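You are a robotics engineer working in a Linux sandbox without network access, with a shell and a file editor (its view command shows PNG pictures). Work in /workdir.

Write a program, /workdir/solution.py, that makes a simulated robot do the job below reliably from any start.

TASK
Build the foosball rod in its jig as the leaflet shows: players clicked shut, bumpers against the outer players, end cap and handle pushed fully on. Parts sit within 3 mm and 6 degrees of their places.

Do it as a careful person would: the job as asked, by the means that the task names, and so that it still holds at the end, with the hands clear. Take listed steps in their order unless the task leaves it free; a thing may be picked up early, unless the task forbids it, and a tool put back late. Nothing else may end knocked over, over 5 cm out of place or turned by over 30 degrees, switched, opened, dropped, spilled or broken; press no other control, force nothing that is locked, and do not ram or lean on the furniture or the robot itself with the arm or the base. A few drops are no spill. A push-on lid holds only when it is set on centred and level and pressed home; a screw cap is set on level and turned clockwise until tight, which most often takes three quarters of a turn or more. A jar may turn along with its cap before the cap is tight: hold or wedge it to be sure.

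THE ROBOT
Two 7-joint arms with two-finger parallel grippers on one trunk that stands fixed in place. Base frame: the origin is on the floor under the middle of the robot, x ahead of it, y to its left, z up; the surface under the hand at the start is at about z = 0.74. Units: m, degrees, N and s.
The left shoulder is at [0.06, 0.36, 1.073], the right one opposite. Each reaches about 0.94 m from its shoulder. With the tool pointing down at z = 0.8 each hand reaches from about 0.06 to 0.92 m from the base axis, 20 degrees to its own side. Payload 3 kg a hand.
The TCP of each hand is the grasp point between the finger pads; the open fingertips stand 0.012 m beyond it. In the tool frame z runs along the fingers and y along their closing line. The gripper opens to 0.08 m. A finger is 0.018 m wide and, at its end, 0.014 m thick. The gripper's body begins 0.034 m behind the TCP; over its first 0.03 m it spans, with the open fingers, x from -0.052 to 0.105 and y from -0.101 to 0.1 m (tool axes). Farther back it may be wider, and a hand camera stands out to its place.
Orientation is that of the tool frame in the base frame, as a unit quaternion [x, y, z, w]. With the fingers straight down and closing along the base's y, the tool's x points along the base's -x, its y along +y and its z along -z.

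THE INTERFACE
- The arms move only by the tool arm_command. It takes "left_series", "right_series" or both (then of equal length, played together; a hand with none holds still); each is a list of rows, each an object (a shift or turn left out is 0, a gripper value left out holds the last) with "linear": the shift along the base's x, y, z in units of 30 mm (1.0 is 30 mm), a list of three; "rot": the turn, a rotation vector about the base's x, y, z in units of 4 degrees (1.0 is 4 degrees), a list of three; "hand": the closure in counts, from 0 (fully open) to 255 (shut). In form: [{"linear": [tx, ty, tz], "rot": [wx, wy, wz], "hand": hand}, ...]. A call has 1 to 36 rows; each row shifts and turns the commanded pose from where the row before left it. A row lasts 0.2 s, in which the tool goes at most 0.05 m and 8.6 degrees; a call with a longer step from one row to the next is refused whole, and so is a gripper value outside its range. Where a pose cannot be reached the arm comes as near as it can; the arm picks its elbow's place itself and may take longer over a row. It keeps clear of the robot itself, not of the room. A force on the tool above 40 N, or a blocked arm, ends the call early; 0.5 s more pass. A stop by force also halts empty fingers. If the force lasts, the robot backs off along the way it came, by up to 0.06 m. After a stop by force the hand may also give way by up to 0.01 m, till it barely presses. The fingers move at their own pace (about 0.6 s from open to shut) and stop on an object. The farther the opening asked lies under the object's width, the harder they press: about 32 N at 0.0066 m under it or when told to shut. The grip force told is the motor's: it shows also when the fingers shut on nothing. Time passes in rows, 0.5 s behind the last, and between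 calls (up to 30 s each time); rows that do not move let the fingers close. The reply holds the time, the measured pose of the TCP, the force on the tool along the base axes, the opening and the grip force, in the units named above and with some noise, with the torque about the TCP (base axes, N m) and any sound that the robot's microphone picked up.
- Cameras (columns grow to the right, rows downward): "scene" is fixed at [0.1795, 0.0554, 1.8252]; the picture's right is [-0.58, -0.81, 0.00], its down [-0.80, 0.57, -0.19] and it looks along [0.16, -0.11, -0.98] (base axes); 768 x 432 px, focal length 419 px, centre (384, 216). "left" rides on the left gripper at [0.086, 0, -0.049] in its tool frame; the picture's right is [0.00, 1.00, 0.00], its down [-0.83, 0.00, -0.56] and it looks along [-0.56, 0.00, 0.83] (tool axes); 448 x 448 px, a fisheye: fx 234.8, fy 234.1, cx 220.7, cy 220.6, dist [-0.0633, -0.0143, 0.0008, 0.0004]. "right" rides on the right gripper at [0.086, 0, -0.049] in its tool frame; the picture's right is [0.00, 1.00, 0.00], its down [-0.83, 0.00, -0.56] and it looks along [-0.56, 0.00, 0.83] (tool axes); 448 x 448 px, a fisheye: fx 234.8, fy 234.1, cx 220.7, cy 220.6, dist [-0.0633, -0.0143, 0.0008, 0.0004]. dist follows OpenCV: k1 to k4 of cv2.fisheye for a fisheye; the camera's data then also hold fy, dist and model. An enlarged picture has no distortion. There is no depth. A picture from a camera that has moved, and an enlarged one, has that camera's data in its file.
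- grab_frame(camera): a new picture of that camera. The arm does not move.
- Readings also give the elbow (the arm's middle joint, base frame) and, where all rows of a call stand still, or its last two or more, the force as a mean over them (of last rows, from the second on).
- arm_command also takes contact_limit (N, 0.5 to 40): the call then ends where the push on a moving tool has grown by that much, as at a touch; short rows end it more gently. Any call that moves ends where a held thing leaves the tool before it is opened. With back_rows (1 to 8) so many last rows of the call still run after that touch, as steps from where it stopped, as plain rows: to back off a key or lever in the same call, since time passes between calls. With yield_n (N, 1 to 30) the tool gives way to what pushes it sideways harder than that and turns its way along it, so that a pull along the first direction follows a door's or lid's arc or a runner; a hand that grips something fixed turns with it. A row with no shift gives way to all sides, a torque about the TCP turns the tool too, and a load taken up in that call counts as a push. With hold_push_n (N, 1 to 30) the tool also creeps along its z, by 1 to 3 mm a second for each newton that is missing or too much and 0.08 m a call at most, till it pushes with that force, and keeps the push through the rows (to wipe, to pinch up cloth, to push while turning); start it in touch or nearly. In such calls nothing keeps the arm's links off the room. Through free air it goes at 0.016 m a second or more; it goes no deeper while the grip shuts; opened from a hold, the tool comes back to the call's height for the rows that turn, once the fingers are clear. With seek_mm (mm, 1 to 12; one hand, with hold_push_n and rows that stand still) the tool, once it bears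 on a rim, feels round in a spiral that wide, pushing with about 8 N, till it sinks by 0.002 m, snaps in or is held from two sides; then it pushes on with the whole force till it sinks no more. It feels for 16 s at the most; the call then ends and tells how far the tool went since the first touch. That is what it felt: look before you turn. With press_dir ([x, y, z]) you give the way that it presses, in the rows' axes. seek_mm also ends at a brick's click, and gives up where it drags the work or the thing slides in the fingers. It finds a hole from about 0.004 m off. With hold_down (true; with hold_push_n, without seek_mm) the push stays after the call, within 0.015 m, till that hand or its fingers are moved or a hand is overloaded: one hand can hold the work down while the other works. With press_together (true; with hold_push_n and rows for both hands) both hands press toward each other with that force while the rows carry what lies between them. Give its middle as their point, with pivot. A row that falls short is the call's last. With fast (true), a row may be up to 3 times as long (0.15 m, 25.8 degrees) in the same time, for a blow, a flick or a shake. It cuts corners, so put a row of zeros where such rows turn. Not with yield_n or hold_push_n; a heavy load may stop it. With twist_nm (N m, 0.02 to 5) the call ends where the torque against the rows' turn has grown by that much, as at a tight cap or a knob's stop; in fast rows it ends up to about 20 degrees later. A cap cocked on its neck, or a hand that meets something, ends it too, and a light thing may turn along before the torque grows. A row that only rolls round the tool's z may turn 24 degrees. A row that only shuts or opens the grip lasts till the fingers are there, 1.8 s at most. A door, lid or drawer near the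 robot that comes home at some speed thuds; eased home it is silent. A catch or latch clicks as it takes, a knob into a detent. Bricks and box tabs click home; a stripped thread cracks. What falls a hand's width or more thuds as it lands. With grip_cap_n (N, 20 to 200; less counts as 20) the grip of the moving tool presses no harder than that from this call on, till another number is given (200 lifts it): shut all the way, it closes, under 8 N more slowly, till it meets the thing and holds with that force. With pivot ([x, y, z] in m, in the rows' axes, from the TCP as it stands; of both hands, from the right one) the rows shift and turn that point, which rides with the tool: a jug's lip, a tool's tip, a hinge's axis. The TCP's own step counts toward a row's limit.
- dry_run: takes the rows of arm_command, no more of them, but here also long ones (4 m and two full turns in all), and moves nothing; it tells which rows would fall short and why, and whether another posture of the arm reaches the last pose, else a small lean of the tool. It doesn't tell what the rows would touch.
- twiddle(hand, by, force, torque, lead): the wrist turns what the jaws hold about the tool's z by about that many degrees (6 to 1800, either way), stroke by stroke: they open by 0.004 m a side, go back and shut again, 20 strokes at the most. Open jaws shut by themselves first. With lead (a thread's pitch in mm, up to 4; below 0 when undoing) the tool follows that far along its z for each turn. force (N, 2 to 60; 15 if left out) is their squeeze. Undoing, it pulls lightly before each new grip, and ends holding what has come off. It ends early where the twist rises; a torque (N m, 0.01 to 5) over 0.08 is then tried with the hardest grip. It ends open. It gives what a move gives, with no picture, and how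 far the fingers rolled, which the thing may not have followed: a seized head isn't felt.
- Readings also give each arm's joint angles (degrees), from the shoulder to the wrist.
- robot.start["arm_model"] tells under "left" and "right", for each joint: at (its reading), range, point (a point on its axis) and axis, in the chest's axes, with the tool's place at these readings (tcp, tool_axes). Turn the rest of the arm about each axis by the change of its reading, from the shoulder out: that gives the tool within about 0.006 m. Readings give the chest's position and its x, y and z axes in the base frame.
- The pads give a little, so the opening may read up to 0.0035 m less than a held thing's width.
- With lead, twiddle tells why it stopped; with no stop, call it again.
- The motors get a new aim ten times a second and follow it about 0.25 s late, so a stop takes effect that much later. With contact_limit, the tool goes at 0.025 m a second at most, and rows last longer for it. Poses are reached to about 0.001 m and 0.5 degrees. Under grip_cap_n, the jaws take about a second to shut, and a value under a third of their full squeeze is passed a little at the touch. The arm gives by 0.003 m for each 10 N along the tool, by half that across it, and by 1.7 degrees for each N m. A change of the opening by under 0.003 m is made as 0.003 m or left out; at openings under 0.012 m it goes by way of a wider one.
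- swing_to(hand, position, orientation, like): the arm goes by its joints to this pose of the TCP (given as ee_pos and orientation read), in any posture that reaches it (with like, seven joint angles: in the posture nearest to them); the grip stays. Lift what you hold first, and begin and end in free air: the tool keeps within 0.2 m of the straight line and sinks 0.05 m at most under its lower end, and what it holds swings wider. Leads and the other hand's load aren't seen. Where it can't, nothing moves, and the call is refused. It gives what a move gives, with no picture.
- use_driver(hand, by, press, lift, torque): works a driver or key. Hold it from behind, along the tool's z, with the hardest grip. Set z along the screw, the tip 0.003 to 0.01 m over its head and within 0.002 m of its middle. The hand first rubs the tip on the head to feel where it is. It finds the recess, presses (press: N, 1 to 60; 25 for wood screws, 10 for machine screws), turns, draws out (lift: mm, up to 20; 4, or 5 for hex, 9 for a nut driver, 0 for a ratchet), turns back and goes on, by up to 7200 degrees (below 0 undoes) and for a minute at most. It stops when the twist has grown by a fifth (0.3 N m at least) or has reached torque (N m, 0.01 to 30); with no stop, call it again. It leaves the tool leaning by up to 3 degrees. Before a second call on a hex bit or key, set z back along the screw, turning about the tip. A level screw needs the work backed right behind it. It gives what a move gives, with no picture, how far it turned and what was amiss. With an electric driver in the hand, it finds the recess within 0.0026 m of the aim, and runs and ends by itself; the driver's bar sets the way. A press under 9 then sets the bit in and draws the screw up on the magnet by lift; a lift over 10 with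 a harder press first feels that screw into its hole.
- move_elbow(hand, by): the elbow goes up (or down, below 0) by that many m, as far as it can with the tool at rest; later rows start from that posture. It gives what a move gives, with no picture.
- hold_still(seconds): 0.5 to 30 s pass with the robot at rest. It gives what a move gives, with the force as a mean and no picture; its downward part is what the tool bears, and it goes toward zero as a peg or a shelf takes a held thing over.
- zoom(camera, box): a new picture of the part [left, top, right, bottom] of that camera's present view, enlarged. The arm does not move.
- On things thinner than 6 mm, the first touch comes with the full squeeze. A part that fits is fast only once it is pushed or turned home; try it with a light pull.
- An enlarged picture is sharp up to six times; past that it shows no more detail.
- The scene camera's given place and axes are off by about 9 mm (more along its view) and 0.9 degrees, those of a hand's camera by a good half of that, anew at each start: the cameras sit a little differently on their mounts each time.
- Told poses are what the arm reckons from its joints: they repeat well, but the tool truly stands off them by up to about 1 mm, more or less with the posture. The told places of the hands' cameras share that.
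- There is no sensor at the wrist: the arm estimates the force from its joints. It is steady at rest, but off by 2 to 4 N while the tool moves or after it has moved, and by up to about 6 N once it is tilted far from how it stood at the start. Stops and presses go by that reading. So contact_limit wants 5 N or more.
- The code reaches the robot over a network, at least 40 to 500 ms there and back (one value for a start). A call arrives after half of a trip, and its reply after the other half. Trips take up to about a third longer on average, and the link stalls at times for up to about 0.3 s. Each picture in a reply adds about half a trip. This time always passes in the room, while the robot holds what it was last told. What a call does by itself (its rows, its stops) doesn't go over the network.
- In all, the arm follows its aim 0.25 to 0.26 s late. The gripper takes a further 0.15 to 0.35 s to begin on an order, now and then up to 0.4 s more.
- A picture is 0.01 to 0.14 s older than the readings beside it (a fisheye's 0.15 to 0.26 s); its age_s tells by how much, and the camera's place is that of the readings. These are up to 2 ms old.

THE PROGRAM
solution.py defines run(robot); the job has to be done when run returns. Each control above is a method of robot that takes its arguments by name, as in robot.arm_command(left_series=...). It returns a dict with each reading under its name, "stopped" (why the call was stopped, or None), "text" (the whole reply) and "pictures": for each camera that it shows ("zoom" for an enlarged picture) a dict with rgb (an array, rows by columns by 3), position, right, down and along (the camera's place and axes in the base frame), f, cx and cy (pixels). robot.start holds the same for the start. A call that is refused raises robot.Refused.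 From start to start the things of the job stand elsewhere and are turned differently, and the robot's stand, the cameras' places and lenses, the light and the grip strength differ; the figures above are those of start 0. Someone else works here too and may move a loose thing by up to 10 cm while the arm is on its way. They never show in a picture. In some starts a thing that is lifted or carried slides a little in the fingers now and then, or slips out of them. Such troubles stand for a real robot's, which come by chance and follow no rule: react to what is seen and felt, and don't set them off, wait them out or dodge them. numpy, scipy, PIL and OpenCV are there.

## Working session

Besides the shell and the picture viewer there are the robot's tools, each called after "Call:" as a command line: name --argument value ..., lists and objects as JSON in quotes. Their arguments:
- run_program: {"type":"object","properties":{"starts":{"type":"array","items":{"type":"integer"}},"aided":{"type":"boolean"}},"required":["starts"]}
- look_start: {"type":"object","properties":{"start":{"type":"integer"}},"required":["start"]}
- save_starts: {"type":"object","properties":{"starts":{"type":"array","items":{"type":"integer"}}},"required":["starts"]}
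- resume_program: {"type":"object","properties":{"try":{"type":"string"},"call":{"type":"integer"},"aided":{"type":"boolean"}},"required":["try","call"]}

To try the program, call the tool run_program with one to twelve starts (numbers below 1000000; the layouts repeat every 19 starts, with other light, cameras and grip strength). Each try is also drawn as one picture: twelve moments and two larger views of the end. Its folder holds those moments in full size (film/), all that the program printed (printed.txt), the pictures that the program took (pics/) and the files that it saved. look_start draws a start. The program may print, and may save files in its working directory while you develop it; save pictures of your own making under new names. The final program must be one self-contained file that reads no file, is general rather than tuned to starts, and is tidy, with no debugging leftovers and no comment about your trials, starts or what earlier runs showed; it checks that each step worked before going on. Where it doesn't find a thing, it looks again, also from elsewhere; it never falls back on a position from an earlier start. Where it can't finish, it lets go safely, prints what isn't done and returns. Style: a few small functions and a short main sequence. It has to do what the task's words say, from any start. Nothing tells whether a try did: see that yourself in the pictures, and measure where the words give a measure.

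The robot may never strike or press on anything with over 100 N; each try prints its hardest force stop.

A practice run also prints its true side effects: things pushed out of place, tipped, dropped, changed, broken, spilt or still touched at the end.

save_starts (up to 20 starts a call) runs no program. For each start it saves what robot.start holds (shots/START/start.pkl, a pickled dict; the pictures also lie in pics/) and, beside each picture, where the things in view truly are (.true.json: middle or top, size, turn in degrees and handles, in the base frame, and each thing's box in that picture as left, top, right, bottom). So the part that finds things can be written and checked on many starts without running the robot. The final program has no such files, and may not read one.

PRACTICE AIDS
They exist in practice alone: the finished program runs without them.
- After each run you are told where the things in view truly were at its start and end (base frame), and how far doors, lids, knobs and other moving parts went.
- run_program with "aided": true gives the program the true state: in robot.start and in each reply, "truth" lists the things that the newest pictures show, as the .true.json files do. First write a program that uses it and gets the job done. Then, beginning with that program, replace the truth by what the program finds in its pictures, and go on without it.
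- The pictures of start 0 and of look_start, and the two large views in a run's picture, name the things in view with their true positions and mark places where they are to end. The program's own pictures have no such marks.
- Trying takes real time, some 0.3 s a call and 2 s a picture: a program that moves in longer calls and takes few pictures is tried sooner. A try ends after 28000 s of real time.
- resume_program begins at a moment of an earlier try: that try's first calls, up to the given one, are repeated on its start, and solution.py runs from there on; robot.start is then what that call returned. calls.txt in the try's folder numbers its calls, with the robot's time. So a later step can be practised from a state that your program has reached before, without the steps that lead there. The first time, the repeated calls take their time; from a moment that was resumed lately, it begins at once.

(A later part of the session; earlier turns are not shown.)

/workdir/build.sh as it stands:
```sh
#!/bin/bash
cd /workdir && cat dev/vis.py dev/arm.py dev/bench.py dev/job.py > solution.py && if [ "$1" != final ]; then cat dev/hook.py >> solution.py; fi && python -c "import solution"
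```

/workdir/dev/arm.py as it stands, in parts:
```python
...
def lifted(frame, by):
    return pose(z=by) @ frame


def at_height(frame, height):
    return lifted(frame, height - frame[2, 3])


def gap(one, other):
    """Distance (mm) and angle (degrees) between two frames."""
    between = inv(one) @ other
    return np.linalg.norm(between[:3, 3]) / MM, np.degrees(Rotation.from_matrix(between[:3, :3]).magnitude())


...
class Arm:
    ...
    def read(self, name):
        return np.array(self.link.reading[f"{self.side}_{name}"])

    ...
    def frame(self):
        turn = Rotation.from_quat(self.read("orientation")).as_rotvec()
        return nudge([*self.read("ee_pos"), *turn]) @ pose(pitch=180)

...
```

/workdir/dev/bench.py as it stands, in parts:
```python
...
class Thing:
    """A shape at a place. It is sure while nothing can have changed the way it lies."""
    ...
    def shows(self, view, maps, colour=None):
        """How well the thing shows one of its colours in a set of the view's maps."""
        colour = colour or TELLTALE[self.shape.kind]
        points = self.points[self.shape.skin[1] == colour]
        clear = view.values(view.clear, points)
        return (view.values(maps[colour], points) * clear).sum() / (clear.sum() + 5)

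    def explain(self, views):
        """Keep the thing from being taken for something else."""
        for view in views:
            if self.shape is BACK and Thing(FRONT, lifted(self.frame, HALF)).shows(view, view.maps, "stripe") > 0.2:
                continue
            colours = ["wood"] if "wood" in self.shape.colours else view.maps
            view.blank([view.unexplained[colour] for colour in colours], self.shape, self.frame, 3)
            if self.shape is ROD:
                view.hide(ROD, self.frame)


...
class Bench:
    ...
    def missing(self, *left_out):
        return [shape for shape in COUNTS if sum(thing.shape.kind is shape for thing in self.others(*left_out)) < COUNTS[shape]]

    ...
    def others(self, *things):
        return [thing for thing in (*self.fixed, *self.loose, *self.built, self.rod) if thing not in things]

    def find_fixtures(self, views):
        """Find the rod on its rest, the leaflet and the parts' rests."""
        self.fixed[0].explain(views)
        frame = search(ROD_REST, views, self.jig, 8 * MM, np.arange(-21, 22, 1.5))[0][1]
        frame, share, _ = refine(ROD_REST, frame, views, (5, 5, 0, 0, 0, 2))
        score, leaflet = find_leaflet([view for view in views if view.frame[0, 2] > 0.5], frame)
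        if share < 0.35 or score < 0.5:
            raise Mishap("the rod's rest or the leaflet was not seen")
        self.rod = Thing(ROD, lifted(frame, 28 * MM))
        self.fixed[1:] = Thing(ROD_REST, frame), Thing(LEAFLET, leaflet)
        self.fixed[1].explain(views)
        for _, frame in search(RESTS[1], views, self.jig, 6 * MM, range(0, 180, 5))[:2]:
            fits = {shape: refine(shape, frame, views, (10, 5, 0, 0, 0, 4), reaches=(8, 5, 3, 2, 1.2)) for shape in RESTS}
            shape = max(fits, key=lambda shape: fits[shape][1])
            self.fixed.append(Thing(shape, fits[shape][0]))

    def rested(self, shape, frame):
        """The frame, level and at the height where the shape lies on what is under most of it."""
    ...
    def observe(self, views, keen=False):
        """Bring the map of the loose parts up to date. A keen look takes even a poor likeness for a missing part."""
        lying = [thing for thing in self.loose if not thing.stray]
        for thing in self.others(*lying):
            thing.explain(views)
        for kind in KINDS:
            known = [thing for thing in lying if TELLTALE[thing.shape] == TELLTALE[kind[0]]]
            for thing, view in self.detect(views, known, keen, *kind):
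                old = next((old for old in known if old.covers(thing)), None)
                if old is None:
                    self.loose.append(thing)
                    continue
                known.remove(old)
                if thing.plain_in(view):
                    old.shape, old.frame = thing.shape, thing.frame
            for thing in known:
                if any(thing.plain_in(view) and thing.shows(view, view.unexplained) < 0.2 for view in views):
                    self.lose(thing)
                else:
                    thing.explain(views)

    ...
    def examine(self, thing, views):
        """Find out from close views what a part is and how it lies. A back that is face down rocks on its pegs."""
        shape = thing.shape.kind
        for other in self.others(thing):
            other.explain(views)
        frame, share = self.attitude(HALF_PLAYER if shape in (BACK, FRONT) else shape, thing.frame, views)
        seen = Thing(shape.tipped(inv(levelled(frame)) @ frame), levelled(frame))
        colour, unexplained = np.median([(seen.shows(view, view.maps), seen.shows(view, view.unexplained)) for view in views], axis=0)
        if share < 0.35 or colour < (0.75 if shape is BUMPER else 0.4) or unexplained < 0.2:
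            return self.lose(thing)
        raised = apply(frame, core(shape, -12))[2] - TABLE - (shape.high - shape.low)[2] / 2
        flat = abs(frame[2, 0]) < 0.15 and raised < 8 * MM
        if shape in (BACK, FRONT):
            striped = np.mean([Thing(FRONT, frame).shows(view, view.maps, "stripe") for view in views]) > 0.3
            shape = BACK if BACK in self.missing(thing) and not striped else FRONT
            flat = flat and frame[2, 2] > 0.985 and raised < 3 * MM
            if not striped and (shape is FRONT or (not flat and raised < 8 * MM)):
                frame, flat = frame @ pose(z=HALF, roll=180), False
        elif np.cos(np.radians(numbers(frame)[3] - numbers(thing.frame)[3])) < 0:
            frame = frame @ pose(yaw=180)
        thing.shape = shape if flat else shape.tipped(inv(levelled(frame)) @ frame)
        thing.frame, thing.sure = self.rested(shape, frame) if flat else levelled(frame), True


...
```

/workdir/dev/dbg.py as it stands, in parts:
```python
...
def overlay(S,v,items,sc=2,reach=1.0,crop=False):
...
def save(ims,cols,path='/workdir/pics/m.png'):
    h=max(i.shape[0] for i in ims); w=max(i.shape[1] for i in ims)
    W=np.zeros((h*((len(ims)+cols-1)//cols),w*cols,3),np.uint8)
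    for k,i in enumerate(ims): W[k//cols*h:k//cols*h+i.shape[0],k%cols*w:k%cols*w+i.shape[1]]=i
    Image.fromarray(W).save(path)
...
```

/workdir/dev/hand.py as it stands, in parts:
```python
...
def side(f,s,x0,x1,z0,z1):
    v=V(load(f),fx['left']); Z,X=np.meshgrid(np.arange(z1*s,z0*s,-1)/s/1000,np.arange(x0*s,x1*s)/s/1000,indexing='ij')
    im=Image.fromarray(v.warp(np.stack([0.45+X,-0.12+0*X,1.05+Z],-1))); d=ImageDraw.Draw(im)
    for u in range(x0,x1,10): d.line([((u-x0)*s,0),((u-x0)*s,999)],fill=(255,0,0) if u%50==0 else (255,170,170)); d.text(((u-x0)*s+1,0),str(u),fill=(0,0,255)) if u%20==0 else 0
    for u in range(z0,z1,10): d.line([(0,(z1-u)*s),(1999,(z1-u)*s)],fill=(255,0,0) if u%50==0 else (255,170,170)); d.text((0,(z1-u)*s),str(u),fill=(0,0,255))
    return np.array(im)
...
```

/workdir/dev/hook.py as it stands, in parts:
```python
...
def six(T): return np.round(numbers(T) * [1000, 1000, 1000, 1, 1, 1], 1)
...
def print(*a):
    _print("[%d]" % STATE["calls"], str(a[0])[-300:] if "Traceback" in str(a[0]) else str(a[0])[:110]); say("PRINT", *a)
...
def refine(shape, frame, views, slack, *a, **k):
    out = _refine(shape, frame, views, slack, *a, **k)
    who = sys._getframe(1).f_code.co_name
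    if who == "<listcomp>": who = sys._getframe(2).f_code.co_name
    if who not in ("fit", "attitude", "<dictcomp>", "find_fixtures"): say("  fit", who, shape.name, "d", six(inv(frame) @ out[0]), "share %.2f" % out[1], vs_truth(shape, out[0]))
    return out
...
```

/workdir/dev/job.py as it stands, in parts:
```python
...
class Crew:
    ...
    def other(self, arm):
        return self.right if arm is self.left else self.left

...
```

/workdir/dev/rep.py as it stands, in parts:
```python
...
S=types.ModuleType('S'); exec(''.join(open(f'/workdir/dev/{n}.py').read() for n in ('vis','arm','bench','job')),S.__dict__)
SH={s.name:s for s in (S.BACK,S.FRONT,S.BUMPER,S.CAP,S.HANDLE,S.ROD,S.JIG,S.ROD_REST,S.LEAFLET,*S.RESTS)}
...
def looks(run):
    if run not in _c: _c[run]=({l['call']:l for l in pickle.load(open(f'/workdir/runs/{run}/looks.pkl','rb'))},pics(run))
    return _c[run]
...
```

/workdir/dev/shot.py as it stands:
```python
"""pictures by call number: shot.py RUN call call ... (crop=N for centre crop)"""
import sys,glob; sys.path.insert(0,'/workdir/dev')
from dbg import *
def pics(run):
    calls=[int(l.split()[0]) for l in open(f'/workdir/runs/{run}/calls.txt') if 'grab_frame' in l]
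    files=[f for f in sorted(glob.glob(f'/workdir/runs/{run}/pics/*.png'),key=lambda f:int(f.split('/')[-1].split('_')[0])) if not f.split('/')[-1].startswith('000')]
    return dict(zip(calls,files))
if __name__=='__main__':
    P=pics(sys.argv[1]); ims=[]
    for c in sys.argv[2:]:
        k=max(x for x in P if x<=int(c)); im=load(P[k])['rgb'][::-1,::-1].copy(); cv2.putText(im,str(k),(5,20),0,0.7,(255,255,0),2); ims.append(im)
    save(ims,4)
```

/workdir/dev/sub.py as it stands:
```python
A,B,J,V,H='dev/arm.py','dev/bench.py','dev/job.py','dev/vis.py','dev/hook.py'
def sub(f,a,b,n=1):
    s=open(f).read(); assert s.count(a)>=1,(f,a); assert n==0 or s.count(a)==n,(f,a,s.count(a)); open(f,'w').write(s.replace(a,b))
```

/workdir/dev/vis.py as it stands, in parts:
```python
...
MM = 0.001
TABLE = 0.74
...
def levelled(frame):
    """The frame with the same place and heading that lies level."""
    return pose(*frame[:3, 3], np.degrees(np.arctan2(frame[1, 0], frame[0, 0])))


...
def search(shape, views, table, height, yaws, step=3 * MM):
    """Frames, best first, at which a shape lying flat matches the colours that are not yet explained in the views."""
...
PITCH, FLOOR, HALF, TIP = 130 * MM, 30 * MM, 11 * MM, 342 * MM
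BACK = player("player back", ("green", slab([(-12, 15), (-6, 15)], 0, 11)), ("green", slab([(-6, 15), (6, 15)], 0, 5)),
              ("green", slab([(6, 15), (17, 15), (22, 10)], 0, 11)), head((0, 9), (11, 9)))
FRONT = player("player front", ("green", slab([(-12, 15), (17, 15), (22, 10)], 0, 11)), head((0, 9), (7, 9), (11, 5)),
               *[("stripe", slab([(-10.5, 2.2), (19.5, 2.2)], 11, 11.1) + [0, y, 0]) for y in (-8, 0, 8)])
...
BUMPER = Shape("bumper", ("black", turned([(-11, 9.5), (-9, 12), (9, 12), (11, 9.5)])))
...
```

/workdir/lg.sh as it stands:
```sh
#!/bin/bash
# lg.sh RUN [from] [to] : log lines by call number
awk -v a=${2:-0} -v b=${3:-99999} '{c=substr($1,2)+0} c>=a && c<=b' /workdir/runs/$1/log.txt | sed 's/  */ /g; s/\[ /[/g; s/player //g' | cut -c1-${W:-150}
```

```bash
cd /workdir && cat > /tmp/e.py <<'E'
exec(open('dev/sub.py').read())
sub(B,'''            if self.shape is BACK and Thing(FRONT, lifted(self.frame, HALF)).shows(view, view.maps, "stripe") > 0.2:
                continue
''','')
sub(B,'''    def find_fixtures(self, views):''','''    def explain(self, views, *left_out):
        """Keep the known things from being taken for others. A back stays in sight where a front may lie on it."""
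        for thing, view in product(self.others(*left_out), views):
            covered = thing.shape is BACK and (FRONT in self.missing() or any(map(thing.covers, left_out)))
            if not covered or Thing(FRONT, lifted(thing.frame, HALF)).shows(view, view.maps, "stripe") < 0.2:
                thing.explain([view])

    def find_fixtures(self, views):''')
sub(B,'''        for thing in self.others(*lying):
            thing.explain(views)
''','''        self.explain(views, *lying)
''')
sub(B,'''        for other in self.others(thing):
            other.explain(views)
''','''        self.explain(views, thing)
''')
sub(B,'''        if share < 0.35 or colour < (0.75 if shape is BUMPER else 0.4) or unexplained < 0.2:
''','''        is_another = any(gap(other.frame, frame)[0] < 6 for other in self.others(thing))
        if is_another or share < 0.35 or colour < (0.75 if shape is BUMPER else 0.4) or unexplained < 0.2:
''')
sub(B,'''            shape = BACK if BACK in self.missing(thing) and not striped else FRONT
''','''            missing = self.missing(thing)
            shape = FRONT if striped or (FRONT in missing and BACK not in missing) else BACK
''')
sub(B,'''        thing.frame, thing.sure = self.rested(shape, frame) if flat else levelled(frame), True
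''','''        thing.frame = self.rested(shape, frame) if flat else at_height(levelled(frame), max(frame[2, 3], TABLE + MM / 2 - thing.shape.low[2]))
        thing.sure = True
''')
E
python /tmp/e.py && ./build.sh && python dev/rep.py 048_start43 191 | cut -c1-200 && python dev/ex.py 048_start43 | cut -c1-200; for r in runs/04[1-6]*; do echo $r | tr '\n' ' '; done
```

```text
048_start43 191 new [] gone []
048_start43 214 player back LOST [-125.  -81.   39.   -1.   -5.   40.] share 0.08 [0.05 0.  ] | front d [  9. -25.] tilt 0
048_start43 255 player back stray [-140.  199.    4.  -91.    0.    2.] share 0.80 [0.96 0.96] | back d [-0.  1.] tilt 180
048_start43 294 player back flat [-140.  239.   -0.   89.   -1.   -2.] share 0.80 [0.94 0.94] | back d [-1.  1.] tilt 0
048_start43 438 player front LOST [ 1.  1. 39.  0. -8. -2.] share 0.62 [0.8  0.77] | front d [-0. -0.] tilt 9
runs/041_start0 runs/042_start0 runs/042_start17 runs/043_start13 runs/043_start4 runs/043_start8 runs/044_start13 runs/045_start0 runs/046_start0 
```

```bash
cd /workdir && cat > /tmp/e.py <<'E'
exec(open('dev/sub.py').read())
sub(B,'''for other in self.others(thing))
        if is_another''','''for other in self.loose + self.built if other is not thing)
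        if is_another''')
E
python /tmp/e.py && ./build.sh && python dev/ex.py 048_start43 438 042_start0 042_start17 043_start13 043_start4 043_start8 044_start13 2>&1 | sed 's/player //; s/  */ /g' | cut -c1-130 | head -70
```

```text
048_start43 438 front stray [ 1. 1. 39. 0. -8. -2.] share 0.62 [0.8 0.77] | front d [-0. -0.] tilt 9
042_start0 72 bumper stray [ 3. -141. 43. 113. -3. -4.] share 0.93 [0.89 0.89] | bumper d [0. 0.] tilt 92
042_start0 98 bumper flat [-120. -60. 13. 89. -1. -2.] share 0.84 [0.89 0.89] | bumper d [-0. -1.] tilt 90
042_start0 122 back flat [ 14. 499. 0. -171. -1. 3.] share 0.78 [0.91 0.91] | back d [-0. -1.] tilt 0
042_start0 148 end cap stray [ -77. 298. 13. 125. -88. -122.] share 0.80 [0.61 0.53] | cap d [-0. 0.] tilt 180
042_start0 173 end cap flat [-139. 178. 9. 94. -6. 3.] share 0.94 [0.79 0.79] | cap d [ 0. -0.] tilt 90
042_start0 200 back flat [-29. 270. -0. -78. -0. 2.] share 0.78 [0.93 0.93] | back d [ 0. -0.] tilt 0
042_start0 228 handle stray [ 12. -87. 39. 87. 13. -6.] share 0.77 [0.89 0.89] | handle d [ 0. -0.] tilt 78
042_start0 255 handle flat [-119. 58. 15. 90. 0. -4.] share 0.91 [0.89 0.89] | handle d [-0. 0.] tilt 90
042_start0 281 bumper stray [ 4. 365. 19. -175. -14. 2.] share 0.96 [0.91 0.91] | bumper d [-0. 1.] tilt 77
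042_start0 308 bumper flat [-60. 380. 12. 90. 1. 1.] share 0.97 [0.9 0.9] | bumper d [-0. 0.] tilt 90
042_start17 76 bumper flat [ 67. 281. 17. 97. -3. -5.] share 0.89 [0.94 0.94] | bumper d [ 0. -0.] tilt 90
042_start17 106 back stray [ 29. 57. 14. -132. -1. -1.] share 0.71 [0.92 0.92] | back d [1. 1.] tilt 0
042_start17 136 bumper LOST [ 63. 114. 18. 1. -4. 1.] share 0.20 [0.37 0.37] | bumper d [ -3. -167.] tilt 90
042_start17 146 back flat [-21. 219. -2. 2. -0. -5.] share 0.77 [0.91 0.91] | back d [ 1. -0.] tilt 0
042_start17 172 end cap flat [ 44. 260. 9. 89. 6. -1.] share 0.85 [0.77 0.77] | cap d [-0. -2.] tilt 90
042_start17 198 back stray [ 8. 287. 3. -25. -0. 18.] share 0.78 [0.91 0.79] | back d [-0. -1.] tilt 160
042_start17 239 back flat [-41. 282. -1. -0. -1. -2.] share 0.80 [0.92 0.92] | back d [1. 0.] tilt 0
042_start17 268 handle flat [ -7. -300. 15. 47. 1. -1.] share 0.95 [0.84 0.82] | handle d [1. 0.] tilt 90
042_start17 296 bumper stray [-67. 198. 10. 172. 86. 83.] share 0.56 [0.95 0.84] | bumper d [ 1. -0.] tilt 0
042_start17 306 bumper stray [-67. 198. 11. 164. 87. 69.] share 0.60 [0.95 0.87] | bumper d [ 1. -0.] tilt 0
042_start17 317 bumper LOST [-187. 14. 62. -1. 17. -3.] share 0.12 [0. 0.] | bumper d [-119. -184.] tilt 0
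042_start17 328 bumper stray [-67. 198. 11. 121. 87. 33.] share 0.57 [0.95 0.85] | bumper d [ 1. -0.] tilt 0
042_start17 338 bumper stray [-67. 198. 10. 112. 87. 19.] share 0.52 [0.95 0.81] | bumper d [ 1. -1.] tilt 0
042_start17 348 bumper stray [-67. 198. 10. 145. 86. 57.] share 0.54 [0.94 0.73] | bumper d [ 1. -1.] tilt 0
042_start17 358 bumper stray [-67. 198. 10. 140. 87. 50.] share 0.59 [0.94 0.75] | bumper d [ 1. -0.] tilt 0
042_start17 372 bumper stray [-67. 198. 11. 173. 87. 82.] share 0.57 [0.93 0.82] | bumper d [ 1. -0.] tilt 0
042_start17 382 bumper stray [-67. 198. 10. 144. 87. 37.] share 0.53 [0.95 0.84] | bumper d [ 1. -1.] tilt 0
042_start17 396 bumper LOST [-179. 134. 43. -10. 2. 0.] share 0.16 [0. 0.] | bumper d [-111. -64.] tilt 0
042_start17 409 bumper LOST [-177. 142. 42. 172. -2. 1.] share 0.18 [0. 0.] | bumper d [-109. -57.] tilt 0
042_start17 423 bumper LOST [ 139. -233. 12. 145. 2. 1.] share 0.20 [0.48 0.45] | bumper d [91. 27.] tilt 90
042_start17 446 bumper LOST [ 24. -306. 11. -32. 78. -154.] share 0.35 [0.59 0.45] | bumper d [-25. -46.] tilt 90
043_start13 71 front stray [ -71. -411. -0. 129. -0. -1.] share 0.72 [0.94 0.94] | front d [-0. 1.] tilt 180
043_start13 100 end cap stray [-44. 286. 13. 33. -87. -38.] share 0.74 [0.54 0.54] | cap d [0. 0.] tilt 180
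043_start13 125 end cap flat [ 83. 349. 11. 90. 3. 5.] share 0.95 [0.76 0.76] | cap d [1. 1.] tilt 90
043_start13 150 front flat [ 59. -270. -1. -63. 1. 2.] share 0.68 [0.81 0.81] | front d [0. 0.] tilt 0
043_start13 176 bumper stray [-15. 200. 12. 166. 89. 79.] share 0.90 [0.96 0.96] | bumper d [2. 1.] tilt 0
043_start13 201 bumper flat [ 80. 430. 13. 88. 2. 4.] share 0.94 [0.94 0.94] | bumper d [ 1. -0.] tilt 90
043_start13 228 back stray [-57. 207. 5. 173. 0. 2.] share 0.74 [0.95 0.95] | back d [1. 0.] tilt 180
043_start13 268 back flat [-59. 258. 1. -91. -0. 2.] share 0.79 [0.93 0.93] | back d [ 1. -0.] tilt 0
043_start13 296 front flat [ 70. -324. -1. 43. 0. 3.] share 0.68 [0.8 0.8] | front d [0. 0.] tilt 0
043_start4 77 front flat [-111. -283. -1. -142. 0. 2.] share 0.74 [0.81 0.81] | front d [0. 0.] tilt 0
043_start4 98 end cap flat [ 35. 308. 17. 80. -4. 1.] share 0.84 [0.81 0.81] | cap d [ 0. -1.] tilt 89
043_start4 106 bumper flat [ 22. 226. 19. 81. -0. 3.] share 0.89 [0.93 0.93] | bumper d [0. 1.] tilt 90
043_start4 136 front stray [ 62. -348. 31. -162. -28. -6.] share 0.73 [0.6 0.3] | front d [-0. -1.] tilt 28
043_start4 163 front flat [ 119. -336. -1. 99. 2. -5.] share 0.73 [0.76 0.76] | front d [-0. -1.] tilt 0
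043_start4 190 front flat [-111. -283. -1. -142. 0. 2.] share 0.72 [0.79 0.79] | front d [ 0. -0.] tilt 0
043_start4 200 bumper flat [ -70. -208. 12. 91. 0. 6.] share 0.85 [0.92 0.92] | bumper d [-0. -1.] tilt 90
043_start4 231 back flat [-140. 234. -0. -159. -0. -0.] share 0.77 [0.88 0.88] | back d [-0. -0.] tilt 0
043_start4 258 front stray [ 69. -199. -0. 3. -1. 3.] share 0.72 [0.93 0.93] | front d [-1. -0.] tilt 180
043_start4 296 front flat [180. 198. -1. -90. 1. 4.] share 0.71 [0.78 0.78] | front d [1. 1.] tilt 0
043_start8 100 front stray [ -71. -231. 10. 155. 1. 2.] share 0.64 [0.6 0.4] | front d [1. 0.] tilt 0
043_start8 128 front flat [-120. -159. 0. -90. -0. 3.] share 0.64 [0.78 0.78] | front d [ 1. -0.] tilt 0
043_start8 157 end cap stray [ 36. 353. 15. -41. 88. -45.] share 0.75 [0.55 0.55] | cap d [0. 1.] tilt 180
043_start8 183 end cap flat [101. 432. 10. 93. 3. 3.] share 0.95 [0.75 0.75] | cap d [0. 1.] tilt 90
043_start8 210 front stray [-86. 317. 2. 150. 9. -5.] share 0.65 [0.72 0.72] | front d [1. 0.] tilt 7
043_start8 236 front flat [ 183. -260. -3. 90. 1. -3.] share 0.75 [0.76 0.76] | front d [ 1. -0.] tilt 0
043_start8 263 bumper stray [ -11. -296. 11. 165. 89. 120.] share 0.92 [0.95 0.95] | bumper d [1. 0.] tilt 180
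043_start8 293 bumper flat [ 112. -379. 12. 89. 3. 5.] share 0.96 [0.92 0.92] | bumper d [ 0. -0.] tilt 90
043_start8 318 back flat [ 1. 397. -0. 174. -1. -2.] share 0.84 [0.93 0.93] | back d [1. 1.] tilt 0
043_start8 346 front flat [ 10. -351. -3. 75. 2. -0.] share 0.72 [0.74 0.74] | front d [ 2. -1.] tilt 0
044_start13 71 front stray [ -69. -407. -0. 110. -0. -1.] share 0.73 [0.95 0.95] | front d [1. 1.] tilt 180
044_start13 105 front stray [ -60. -431. -0. 110. -0. -3.] share 0.76 [0.92 0.92] | front d [0. 0.] tilt 180
044_start13 146 front flat [121. 320. -1. -90. 1. 2.] share 0.73 [0.8 0.8] | front d [1. 0.] tilt 0
044_start13 158 handle flat [ -20. -274. 14. 52. 0. 4.] share 0.91 [0.86 0.86] | handle d [0. 1.] tilt 90
```

```bash
cd /workdir && W=170 ./lg.sh 048_start38 112 150 | grep -v "look_at_load" | head -40; echo; W=170 ./lg.sh 048_start40 118 150 | grep -v "look_at_load"| head -30; echo; W=170 ./lg.sh 048_start47 238 290 | head -60
```

```text
[118 179s] examine handle [56.6 633.8 15. 0.7 0. 0. ] 4 views
[118 179s] -> handle stray [-176.3 594.5 38.8 -79.6 -10.3 -2.6] err [-209.8 924.3 18.8] yaw 0.5 tilt 90
[118 179s] take handle [-176.3 594.5 38.8 -79.6 0. 0. ] left grip [0. 0.] open 46 slide [0. 0. 0.]
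[120 188s] swing left [93. 69. -110. 152. 62. 80. -60.]
[125 195s] fit take handle d [0. 0. 0. 0. 0. 0.] share 0.00 
[125 195s] PRINT back: the handle is no longer under the hand
[125 195s] recover 
[133 209s] swing left [-15. -23. 1. 158. 1. 46. -15.]
[133 209s] take back [60. 459. 0. -90.4 0. 0. ] left grip [2.5 0. ] open 46 slide [0. 0. 0.]
[138 216s] fit take back d [1.8 0.6 0. -0.2 0. 0. ] share 0.72 err [1.3 -2.4 0. ] yaw -0.4 tilt 0
[140 218s] feel 8 False l left [0.2 0.6 -0.2] F [-2.2 -0.3 0.4]
[143 222s] note [] stopped in row 2 (left hand): the held thing left the tool; the commanded pose is now the measured one
[143 222s] PRINT back: the part has left the fingers
[143 222s] recover 

[118 179s] feel 7 True l left [-0.4 0.4 6.2] F [-0.6 0.6 0.2]
[121 181s] fit jig_in jig d [-0.3 0.4 -0.7 0.4 0. 0. ] share 0.57 
[125 186s] feel 7 True l left [-0.1 -0. 5.1] F [0.1 0.2 3.3]
[130 195s] fit confirm back d [4. 0.3 2.4 -0.4 -3.4 0.4] share 0.77 err [0.2 -0.6 -1.4] yaw -0.6 tilt 3
[130 195s] fit jig_in jig d [0.4 0.6 -0.9 -0.2 0. 0. ] share 0.79 
[130 195s] PRINT back: the back does not sit in its place
[130 195s] recover 
[137 206s] take back [-3.5 129.2 31.4 -0.1 0.1 -0.1] right grip [2.5 0. ] open 46 slide [0. 0. 0.]
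[140 211s] new back [15.9 -21.4 13.7 3.8 0. 0. ] err [16. -22. -16.3] yaw 3.9 tilt 0
[142 214s] fit take back d [-0.2 0.5 0. -0. 0. 0. ] share 0.52 err [1.5 -0. -3. ] yaw -0.4 tilt 3
[144 216s] feel 8 False r left [0.3 -0.3 0.3] F [0.2 0.9 -0.5]
[150 222s] fit jig_in jig d [0.5 0.1 0.4 0. 0. 0. ] share 0.90 

[239 346s] feel 7 True r left [-0. -0.1 5.8] F [1.3 -1.2 -0.8]
[242 348s] fit look_at_load front d [0.1 0. 0.1 -0. -0.1 -0. ] share 0.65 err [-0.2 0.1 -0.3] yaw -0.1 tilt 1
[242 348s] fit look_at_load front d [5.1 0.1 -0.1 0. 5. 0.2] share 0.54 err [-0.7 0.1 0.5] yaw -0.0 tilt 1
[242 348s] fit look_at_load front d [-5. 0. 0.6 -0. -0.4 -0.1] share 0.65 err [0.7 0.1 0.1] yaw -0.1 tilt 1
[242 348s] fit jig_in jig d [0.1 -0.1 -1.5 0.1 0. 0. ] share 0.66 
[245 351s] feel 7 True r left [-0.6 -0.4 9.2] F [0.7 0. 2.2]
[248 353s] fit look_at_load front d [0.4 -0.3 0.2 -0.1 -0. -0. ] share 0.66 err [-0.2 -0.1 -0.4] yaw -0.2 tilt 1
[248 353s] fit look_at_load front d [5.5 -0.2 0.2 -0.2 5.7 0.3] share 0.52 err [-0.5 0. 0.7] yaw -0.3 tilt 1
[248 353s] fit look_at_load front d [-4.8 -0.3 0.6 -0.1 -0.2 -0.1] share 0.66 err [0.5 -0.1 -0. ] yaw -0.2 tilt 1
[248 353s] fit jig_in jig d [-0.2 -0.3 -0.3 -0.1 0. 0. ] share 0.68 
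[250 355s] feel 7 True r left [-0.6 0. 6.5] F [0.1 -0.9 -0.2]
[253 357s] fit look_at_load front d [-0.5 0.1 -0. 0.1 0.1 -0. ] share 0.67 err [-1.2 0.5 -0.7] yaw -0.2 tilt 1
[253 357s] fit look_at_load front d [4.8 0.2 -0.4 0.1 0.3 0.1] share 0.67 err [-1.8 0.5 -1. ] yaw -0.2 tilt 1
[253 357s] fit look_at_load front d [-5.8 0.1 0.3 0.1 -0.1 -0.1] share 0.67 err [-0.5 0.5 -0.4] yaw -0.2 tilt 1
[253 357s] fit jig_in jig d [-0.8 -0.6 -0.1 0. 0. 0. ] share 0.68 
[258 362s] feel 7 True r left [0.1 -0.3 6.2] F [-0.3 0.4 0.9]
[261 364s] fit look_at_load front d [0.3 -0.1 0.2 0. -0.1 0. ] share 0.67 err [-0.9 -0.2 -0.4] yaw -0.2 tilt 0
[261 364s] fit look_at_load front d [4.8 -0.1 -0. 0.2 6.3 0.3] share 0.52 err [-1.7 -0.3 0.6] yaw 0.0 tilt 0
[261 364s] fit look_at_load front d [-5.1 -0.1 0.5 0. -0.3 -0. ] share 0.67 err [-0.3 -0.2 -0.1] yaw -0.2 tilt 0
[261 364s] fit jig_in jig d [-0.8 -0.6 0. 0.1 0. 0. ] share 0.73 
[266 368s] feel 7 True r left [-0.1 0. 8.3] F [-1.1 -1.3 -0.1]
[266 368s] PRINT front: the front does not go into its place
[266 368s] recover 
[269 372s] lay_down front [-116.2 -244.1 0. -123.3 0. 0. ]
[272 380s] feel 6 False r left [0.2 -0.4 0.7] F [0.3 -0.9 0.3]
[278 392s] swing right [-27. -10. -9. 145. -2. 46. -34.]
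[279 396s] swing right [63. 50. -103. 140. 54. 68. -74.]
[284 408s] swing right [-26. -10. -10. 145. -2. 46. -34.]
[288 418s] swing right [63. 50. -103. 140. 53. 67. -75.]
[290 421s] examine front [-114.6 -244.9 0. -123.1 0. 0. ] 3 views
[290 421s] -> front [-115.2 -244.5 0. -123.2 0. 0. ] err [0.7 0. 0.5] yaw -0.3 tilt 0
[290 421s] take front [-115.2 -244.5 0. -123.2 0. 0. ] right grip [18. 180.] open 46 slide [0. 0. 0.]
```

```bash
cd /workdir && python dev/ex.py 048_start38 118 | cut -c1-200; W=170 ./lg.sh 048_start38 60 118 | grep -E "new|gone"; W=170 ./lg.sh 048_start40 100 125 | head -30; echo; W=170 ./lg.sh 048_start47 215 239 | head -30;  W=170 ./lg.sh 048_start47 290 330 | grep -v look_at | head -20
```

```text
048_start38 118 handle stray [-176.  595.   39.  100.   10.    3.] share 0.47 [0.53 0.53] | handle d [-210.  924.] tilt 90
[109 162s] new handle [56.6 633.8 15. 0.7 0. 0. ] err [23.1 963.7 -5. ] yaw -9.2 tilt 90
[105 165s] fit look_at_load back d [-2.4 -0.1 -1.1 0.6 2.3 -0. ] share 0.55 err [-4.6 -1.5 -0.2] yaw 0.5 tilt 0
[105 165s] fit look_at_load back d [2.6 -0.1 -1.7 0.7 3. 0.1] share 0.54 err [-5.5 -1.5 -0.6] yaw 0.6 tilt 0
[105 165s] fit look_at_load back d [-6.1 -0.3 0.1 0.5 0. 0. ] share 0.51 err [-2.6 -1.7 0.6] yaw 0.4 tilt 0
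[105 165s] fit jig_in jig d [0.5 -0.1 0.1 0.2 0. 0. ] share 0.60 
[110 171s] feel 7 True l left [-0.1 -0. 5.6] F [0. 0.2 1.3]
[113 173s] fit look_at_load back d [1. -0.4 0.6 -0.1 -1.8 -0. ] share 0.57 err [-3.5 -1.2 -0.9] yaw 0.5 tilt 3
[113 173s] fit look_at_load back d [6.3 -0.3 0.1 0. -1.4 -0. ] share 0.56 err [-4.1 -1.1 -1.2] yaw 0.6 tilt 3
[113 173s] fit look_at_load back d [-3.8 -0.6 1.4 -0.3 -2.4 -0. ] share 0.56 err [-2.4 -1.3 -0.2] yaw 0.3 tilt 3
[113 173s] fit jig_in jig d [0. -0.3 0.5 0.1 0. 0. ] share 0.61 
[118 179s] feel 7 True l left [-0.4 0.4 6.2] F [-0.6 0.6 0.2]
[121 181s] fit look_at_load back d [-2.9 0.8 -1.3 -0. 1.8 -0. ] share 0.37 err [-6.2 -0.1 -1.2] yaw 0.5 tilt 3
[121 181s] fit look_at_load back d [1.6 0.9 -2.2 0.2 2.5 -0. ] share 0.37 err [-7.5 0. -1.9] yaw 0.8 tilt 3
[121 181s] fit look_at_load back d [-7. 0.6 -0.3 -0.3 1. -0.2] share 0.37 err [-4.4 -0.3 -0.3] yaw 0.2 tilt 3
[121 181s] fit jig_in jig d [-0.3 0.4 -0.7 0.4 0. 0. ] share 0.57 
[125 186s] feel 7 True l left [-0.1 -0. 5.1] F [0.1 0.2 3.3]

[218 315s] note ['heard: snap'] stopped in row 12 (right hand): the force on the tool changed by as much as was asked; the commanded pose now lies on the row's line, as f
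[218 315s] feel 30 True r left [0.6 0.3 12.4] F [1. 0.8 0.7]
[219 316s] STEP front
[219 316s] take front [-116.8 -244.8 0. -123.6 0. 0. ] right grip [18. 180.] open 46 slide [0. 0. 0.]
[221 324s] swing right [63. 50. -103. 140. 54. 67. -75.]
[226 330s] fit take front d [-2.5 0.1 0. -0.1 0. 0. ] share 0.81 err [1.6 1.5 0.5] yaw -0.4 tilt 0
[229 333s] feel 8 False r left [0.3 0.1 0. ] F [0.3 -1.1 0.6]
[235 342s] fit look_at_load front d [1.9 0.3 -0.5 -0.1 -0.5 -0. ] share 0.67 err [-0.7 0.6 -0.3] yaw -0.2 tilt 0
[235 342s] fit look_at_load front d [6.3 0.3 -0.8 0.3 6.2 0.2] share 0.50 err [-1.6 0.5 0.8] yaw 0.1 tilt 0
[235 342s] fit look_at_load front d [-3.4 0.3 -0.1 -0.1 -0.7 -0.1] share 0.67 err [-0.1 0.6 0.1] yaw -0.2 tilt 0
[235 342s] fit jig_in jig d [-0.5 -0.1 0.1 0.1 0. 0. ] share 0.76 
[239 346s] feel 7 True r left [-0. -0.1 5.8] F [1.3 -1.2 -0.8]
[290 421s] examine front [-114.6 -244.9 0. -123.1 0. 0. ] 3 views
[290 421s] -> front [-115.2 -244.5 0. -123.2 0. 0. ] err [0.7 0. 0.5] yaw -0.3 tilt 0
[290 421s] take front [-115.2 -244.5 0. -123.2 0. 0. ] right grip [18. 180.] open 46 slide [0. 0. 0.]
[295 428s] fit take front d [-0. -0.1 0. -0. 0. 0. ] share 0.81 err [0.1 0.4 0.5] yaw -0.5 tilt 0
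[300 433s] feel 8 False r left [0.2 -0.4 0.1] F [1.7 -1.7 -0.2]
[306 441s] fit jig_in jig d [-0.2 0.1 -0.4 0.1 0. 0. ] share 0.60 
[308 444s] feel 7 True r left [0.1 0. 4.1] F [-0.7 0.2 -0.8]
[314 456s] note ['heard: snap'] stopped in row 10 (right hand): the force on the tool changed by as much as was asked; the commanded pose now lies on the row's line, as f
[314 456s] feel 30 True r left [0.1 0.6 12.4] F [-0.1 -2.4 1.4]
[315 457s] STEP front
[315 457s] take front [-10.7 -426.4 0. 90.8 0. 0. ] right grip [18. 0.] open 46 slide [0. 0. 0.]
[317 465s] swing right [-27. -10. -8. 145. -2. 45. -34.]
[322 472s] fit take front d [-1.2 -0.3 0. 0.2 0. 0. ] share 0.68 err [0.8 -1.4 0.5] yaw -0.1 tilt 0
[325 475s] feel 8 False r left [-0.4 -0.7 -0.1] F [-0.4 0.1 2.1]
```

View /workdir/pics/m.png

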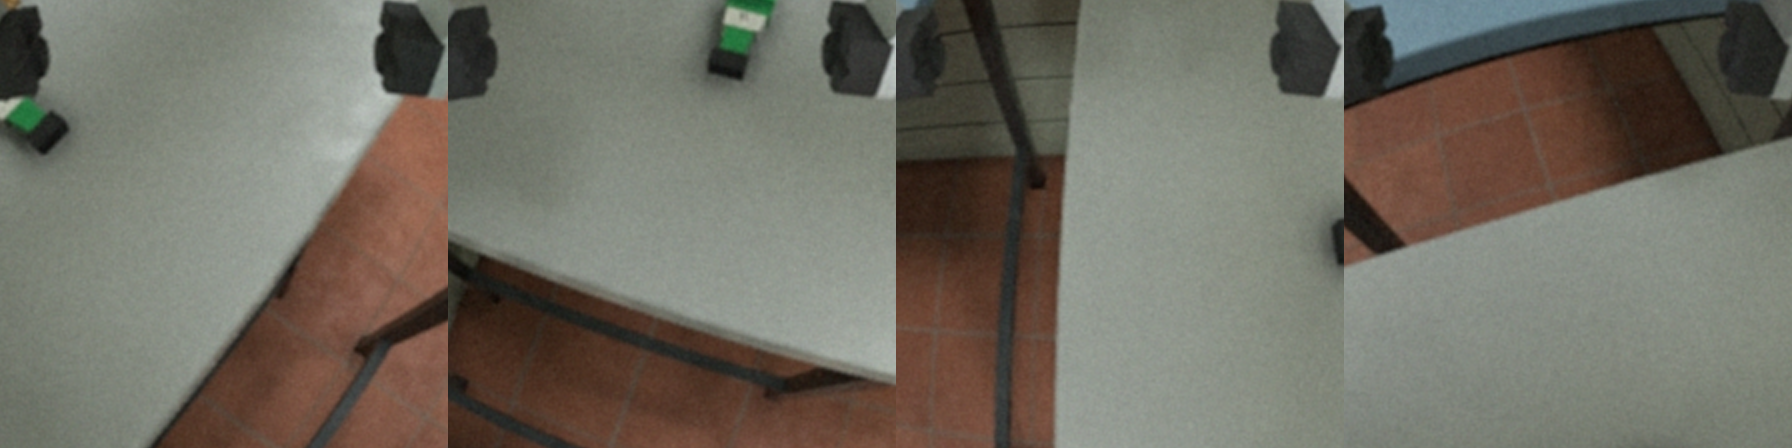

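```bash
cd /workdir && cat > dev/stat.py <<'E'
"""set-down statistics: stat.py RUNPREFIX..."""
import sys,glob,re,numpy as np
num=lambda s:[float(x) for x in re.findall(r'-?\d+\.?\d*',s)]
rows=[]
for p in sys.argv[1:]:
  for f in sorted(glob.glob(f'/workdir/runs/{p}*/log.txt')):
    fits=[];jig=None;flip=0;posture={'left':0,'right':0}
    for l in open(f):
        if '] swing' in l: posture[l.split()[3]]=abs(num(l.split(']',1)[1])[0])>45
        if '] take' in l: side=re.search(r'(left|right) grip',l)[1]; flip=abs(num(l.split('grip')[1])[1])>90; n=0
        if 'fit look_at_load player' in l and 'err' in l:
            fits=(fits if len(fits)<3 else [])+[(num(l.split(' d ')[1])[:6],num(l.split('share')[1])[0],num(l.split('err')[1])[:3])]; kind=l.split('player ')[1].split()[0]
        if 'fit jig_in' in l: jig=(num(l.split(' d ')[1])[:6],num(l.split('share')[1])[0])
        if 'feel 7' in l and fits:
            b=max(fits,key=lambda q:q[1]+0.05*(q is fits[0])); n+=1
            rows.append((f.split('/')[3][4:],kind,side[0],int(flip),int(posture[side]),n,b[1],jig[1],b[0][0],b[2][0],b[2][1],b[2][2],num(l.split('left')[1])[2]-3))
for kind in('back','front'):
  for flip in(0,1):
    A=np.array([r[6:] for r in rows if r[1]==kind and r[3]==flip and r[5]==1])
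    if len(A): print(kind,'flip',flip,'n',len(A),'share jigshare dx errx erry errz above\n  mean',A.mean(0).round(2),'\n  sd  ',A.std(0).round(2))
for r in rows:
    if r[-1]>2 or abs(r[9])>2: print(*[round(x,1) if isinstance(x,float) else x for x in r])
E
python dev/stat.py 039 040 047 048
```

```text
back flip 0 n 40 share jigshare dx errx erry errz above
  mean [ 0.65  0.85  0.52  0.64  0.21 -0.59 -0.37] 
  sd   [0.05 0.05 0.79 0.7  0.65 0.37 0.66]
back flip 1 n 9 share jigshare dx errx erry errz above
  mean [ 0.59  0.64 -1.86 -1.42 -0.66  0.12  1.12] 
  sd   [0.04 0.08 1.96 1.41 0.69 0.63 0.97]
front flip 0 n 39 share jigshare dx errx erry errz above
  mean [ 0.79  0.89  0.19  0.5   0.05 -0.53  0.92] 
  sd   [0.03 0.04 0.88 0.71 0.52 0.43 0.96]
front flip 1 n 9 share jigshare dx errx erry errz above
  mean [ 0.66  0.64 -0.68 -1.08 -0.08  0.1   2.27] 
  sd   [0.05 0.07 1.25 0.41 0.37 0.39 1.54]
start6 back l 1 0 1 0.6 0.7 -1.7 -2.1 0.4 -0.9 2.1
start17 front r 0 0 1 0.8 0.9 -1.4 0.9 -0.2 -1.1 4.7
start39 front r 1 1 1 0.7 0.7 -1.6 -1.3 -0.1 -0.0 4.6
start39 front r 1 1 2 0.7 0.7 0.3 -1.3 0.4 0.5 4.4
start40 back l 1 0 1 0.6 0.6 -2.4 -4.6 -1.5 -0.2 2.6
start40 back l 1 0 2 0.6 0.6 1.0 -3.5 -1.2 -0.9 3.2
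start40 back l 1 0 3 0.4 0.6 -2.9 -6.2 -0.1 -1.2 2.1
start40 front r 1 1 1 0.7 0.6 0.3 -1.9 -0.3 -0.4 5.2
start40 front r 1 1 2 0.7 0.6 0.2 -0.9 -0.1 0.7 5.0
start40 front r 0 0 1 0.8 0.9 0.5 1.2 -0.4 -0.8 4.1
start44 front r 1 0 1 0.7 0.5 -1.9 -1.1 -0.7 0.2 2.1
start47 front r 1 1 1 0.7 0.8 1.9 -0.7 0.6 -0.3 2.8
start47 front r 1 1 2 0.7 0.7 0.1 -0.2 0.1 -0.3 6.2
start47 front r 1 1 3 0.7 0.7 0.4 -0.2 -0.1 -0.4 3.5
start47 front r 1 1 4 0.7 0.7 -0.5 -1.2 0.5 -0.7 3.2
start47 front r 1 1 5 0.7 0.7 0.3 -0.9 -0.2 -0.4 5.3
```

```bash
cd /workdir && cat > /tmp/t.py <<'E'
import sys; sys.path.insert(0,'/workdir/dev')
from rep import *
ims=[]
for run,c in (('048_start40',105),('048_start40',121),('048_start47',235),('048_start47',248)):
    l=looks(run)[0][c]; v=view(run,c); sh=SH[l['load'][0]]
    fr=S.refine(sh,l['hand']@l['load'][1],[v],(3,1,2,1,3,1))[0]
    ims.append(overlay(S,v,[(sh,fr),(S.JIG,l['jig'])],sc=2)[::-1,::-1][:640,128:768].copy())
    print(six(l['mount']))
save(ims,2)
E
python /tmp/t.py; W=170 ./lg.sh 048_start40 0 104 | grep -E "calib|take|swing"
```

```text
[ 4.75 -7.08  5.6   0.25 -0.21 -0.06]
[ 4.75 -7.08  5.6   0.25 -0.21 -0.06]
[ 0.97  3.66 -6.71  0.11  0.57  0.71]
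[ 0.97  3.66 -6.71  0.11  0.57  0.71]
[2 6s] swing left [-26. -12. -7. 147. -3. 45. -32.]
[18 33s] fit calibrate jig d [-7.7 3.9 0. -0.4 0. 0. ] share 0.82 
[18 33s] fit calibrate jig d [-0. 0. 0. -0. 0. 0.] share 0.84 
[31 56s] fit calibrate jig d [1.8 1.2 0. 0.3 0. 0. ] share 0.83 
[31 56s] fit calibrate jig d [-0.1 -0. 0. -0. 0. 0. ] share 0.86 
[44 74s] take back [-135.1 188.9 0. 133.2 0. 0. ] right grip [2.5 0. ] open 46 slide [0. 0. 0.]
[50 89s] fit take back d [0.8 -0.4 0. 0.2 0. 0. ] share 0.63 err [-0.6 0.6 0. ] yaw 0.4 tilt 0
[68 113s] take back [-95.3 302.4 0. 7.4 0. 0. ] right grip [2.5 0. ] open 46 slide [0. 0. 0.]
[73 120s] fit take back d [0.3 -0. 0. 0.1 0. 0. ] share 0.81 err [1. 0.2 0. ] yaw -0.0 tilt 0
[88 139s] take back [-97.7 400.5 0. 119.5 0. 0. ] left grip [2.5 180. ] open 46 slide [0. 0. 0.]
[90 145s] swing right [-23. -11. -13. 145. -3. 45. -34.]
[95 151s] fit take back d [-1.1 -0.5 0. -0.1 0. 0. ] share 0.75 err [0.5 -1.9 0. ] yaw -0.6 tilt 0
```

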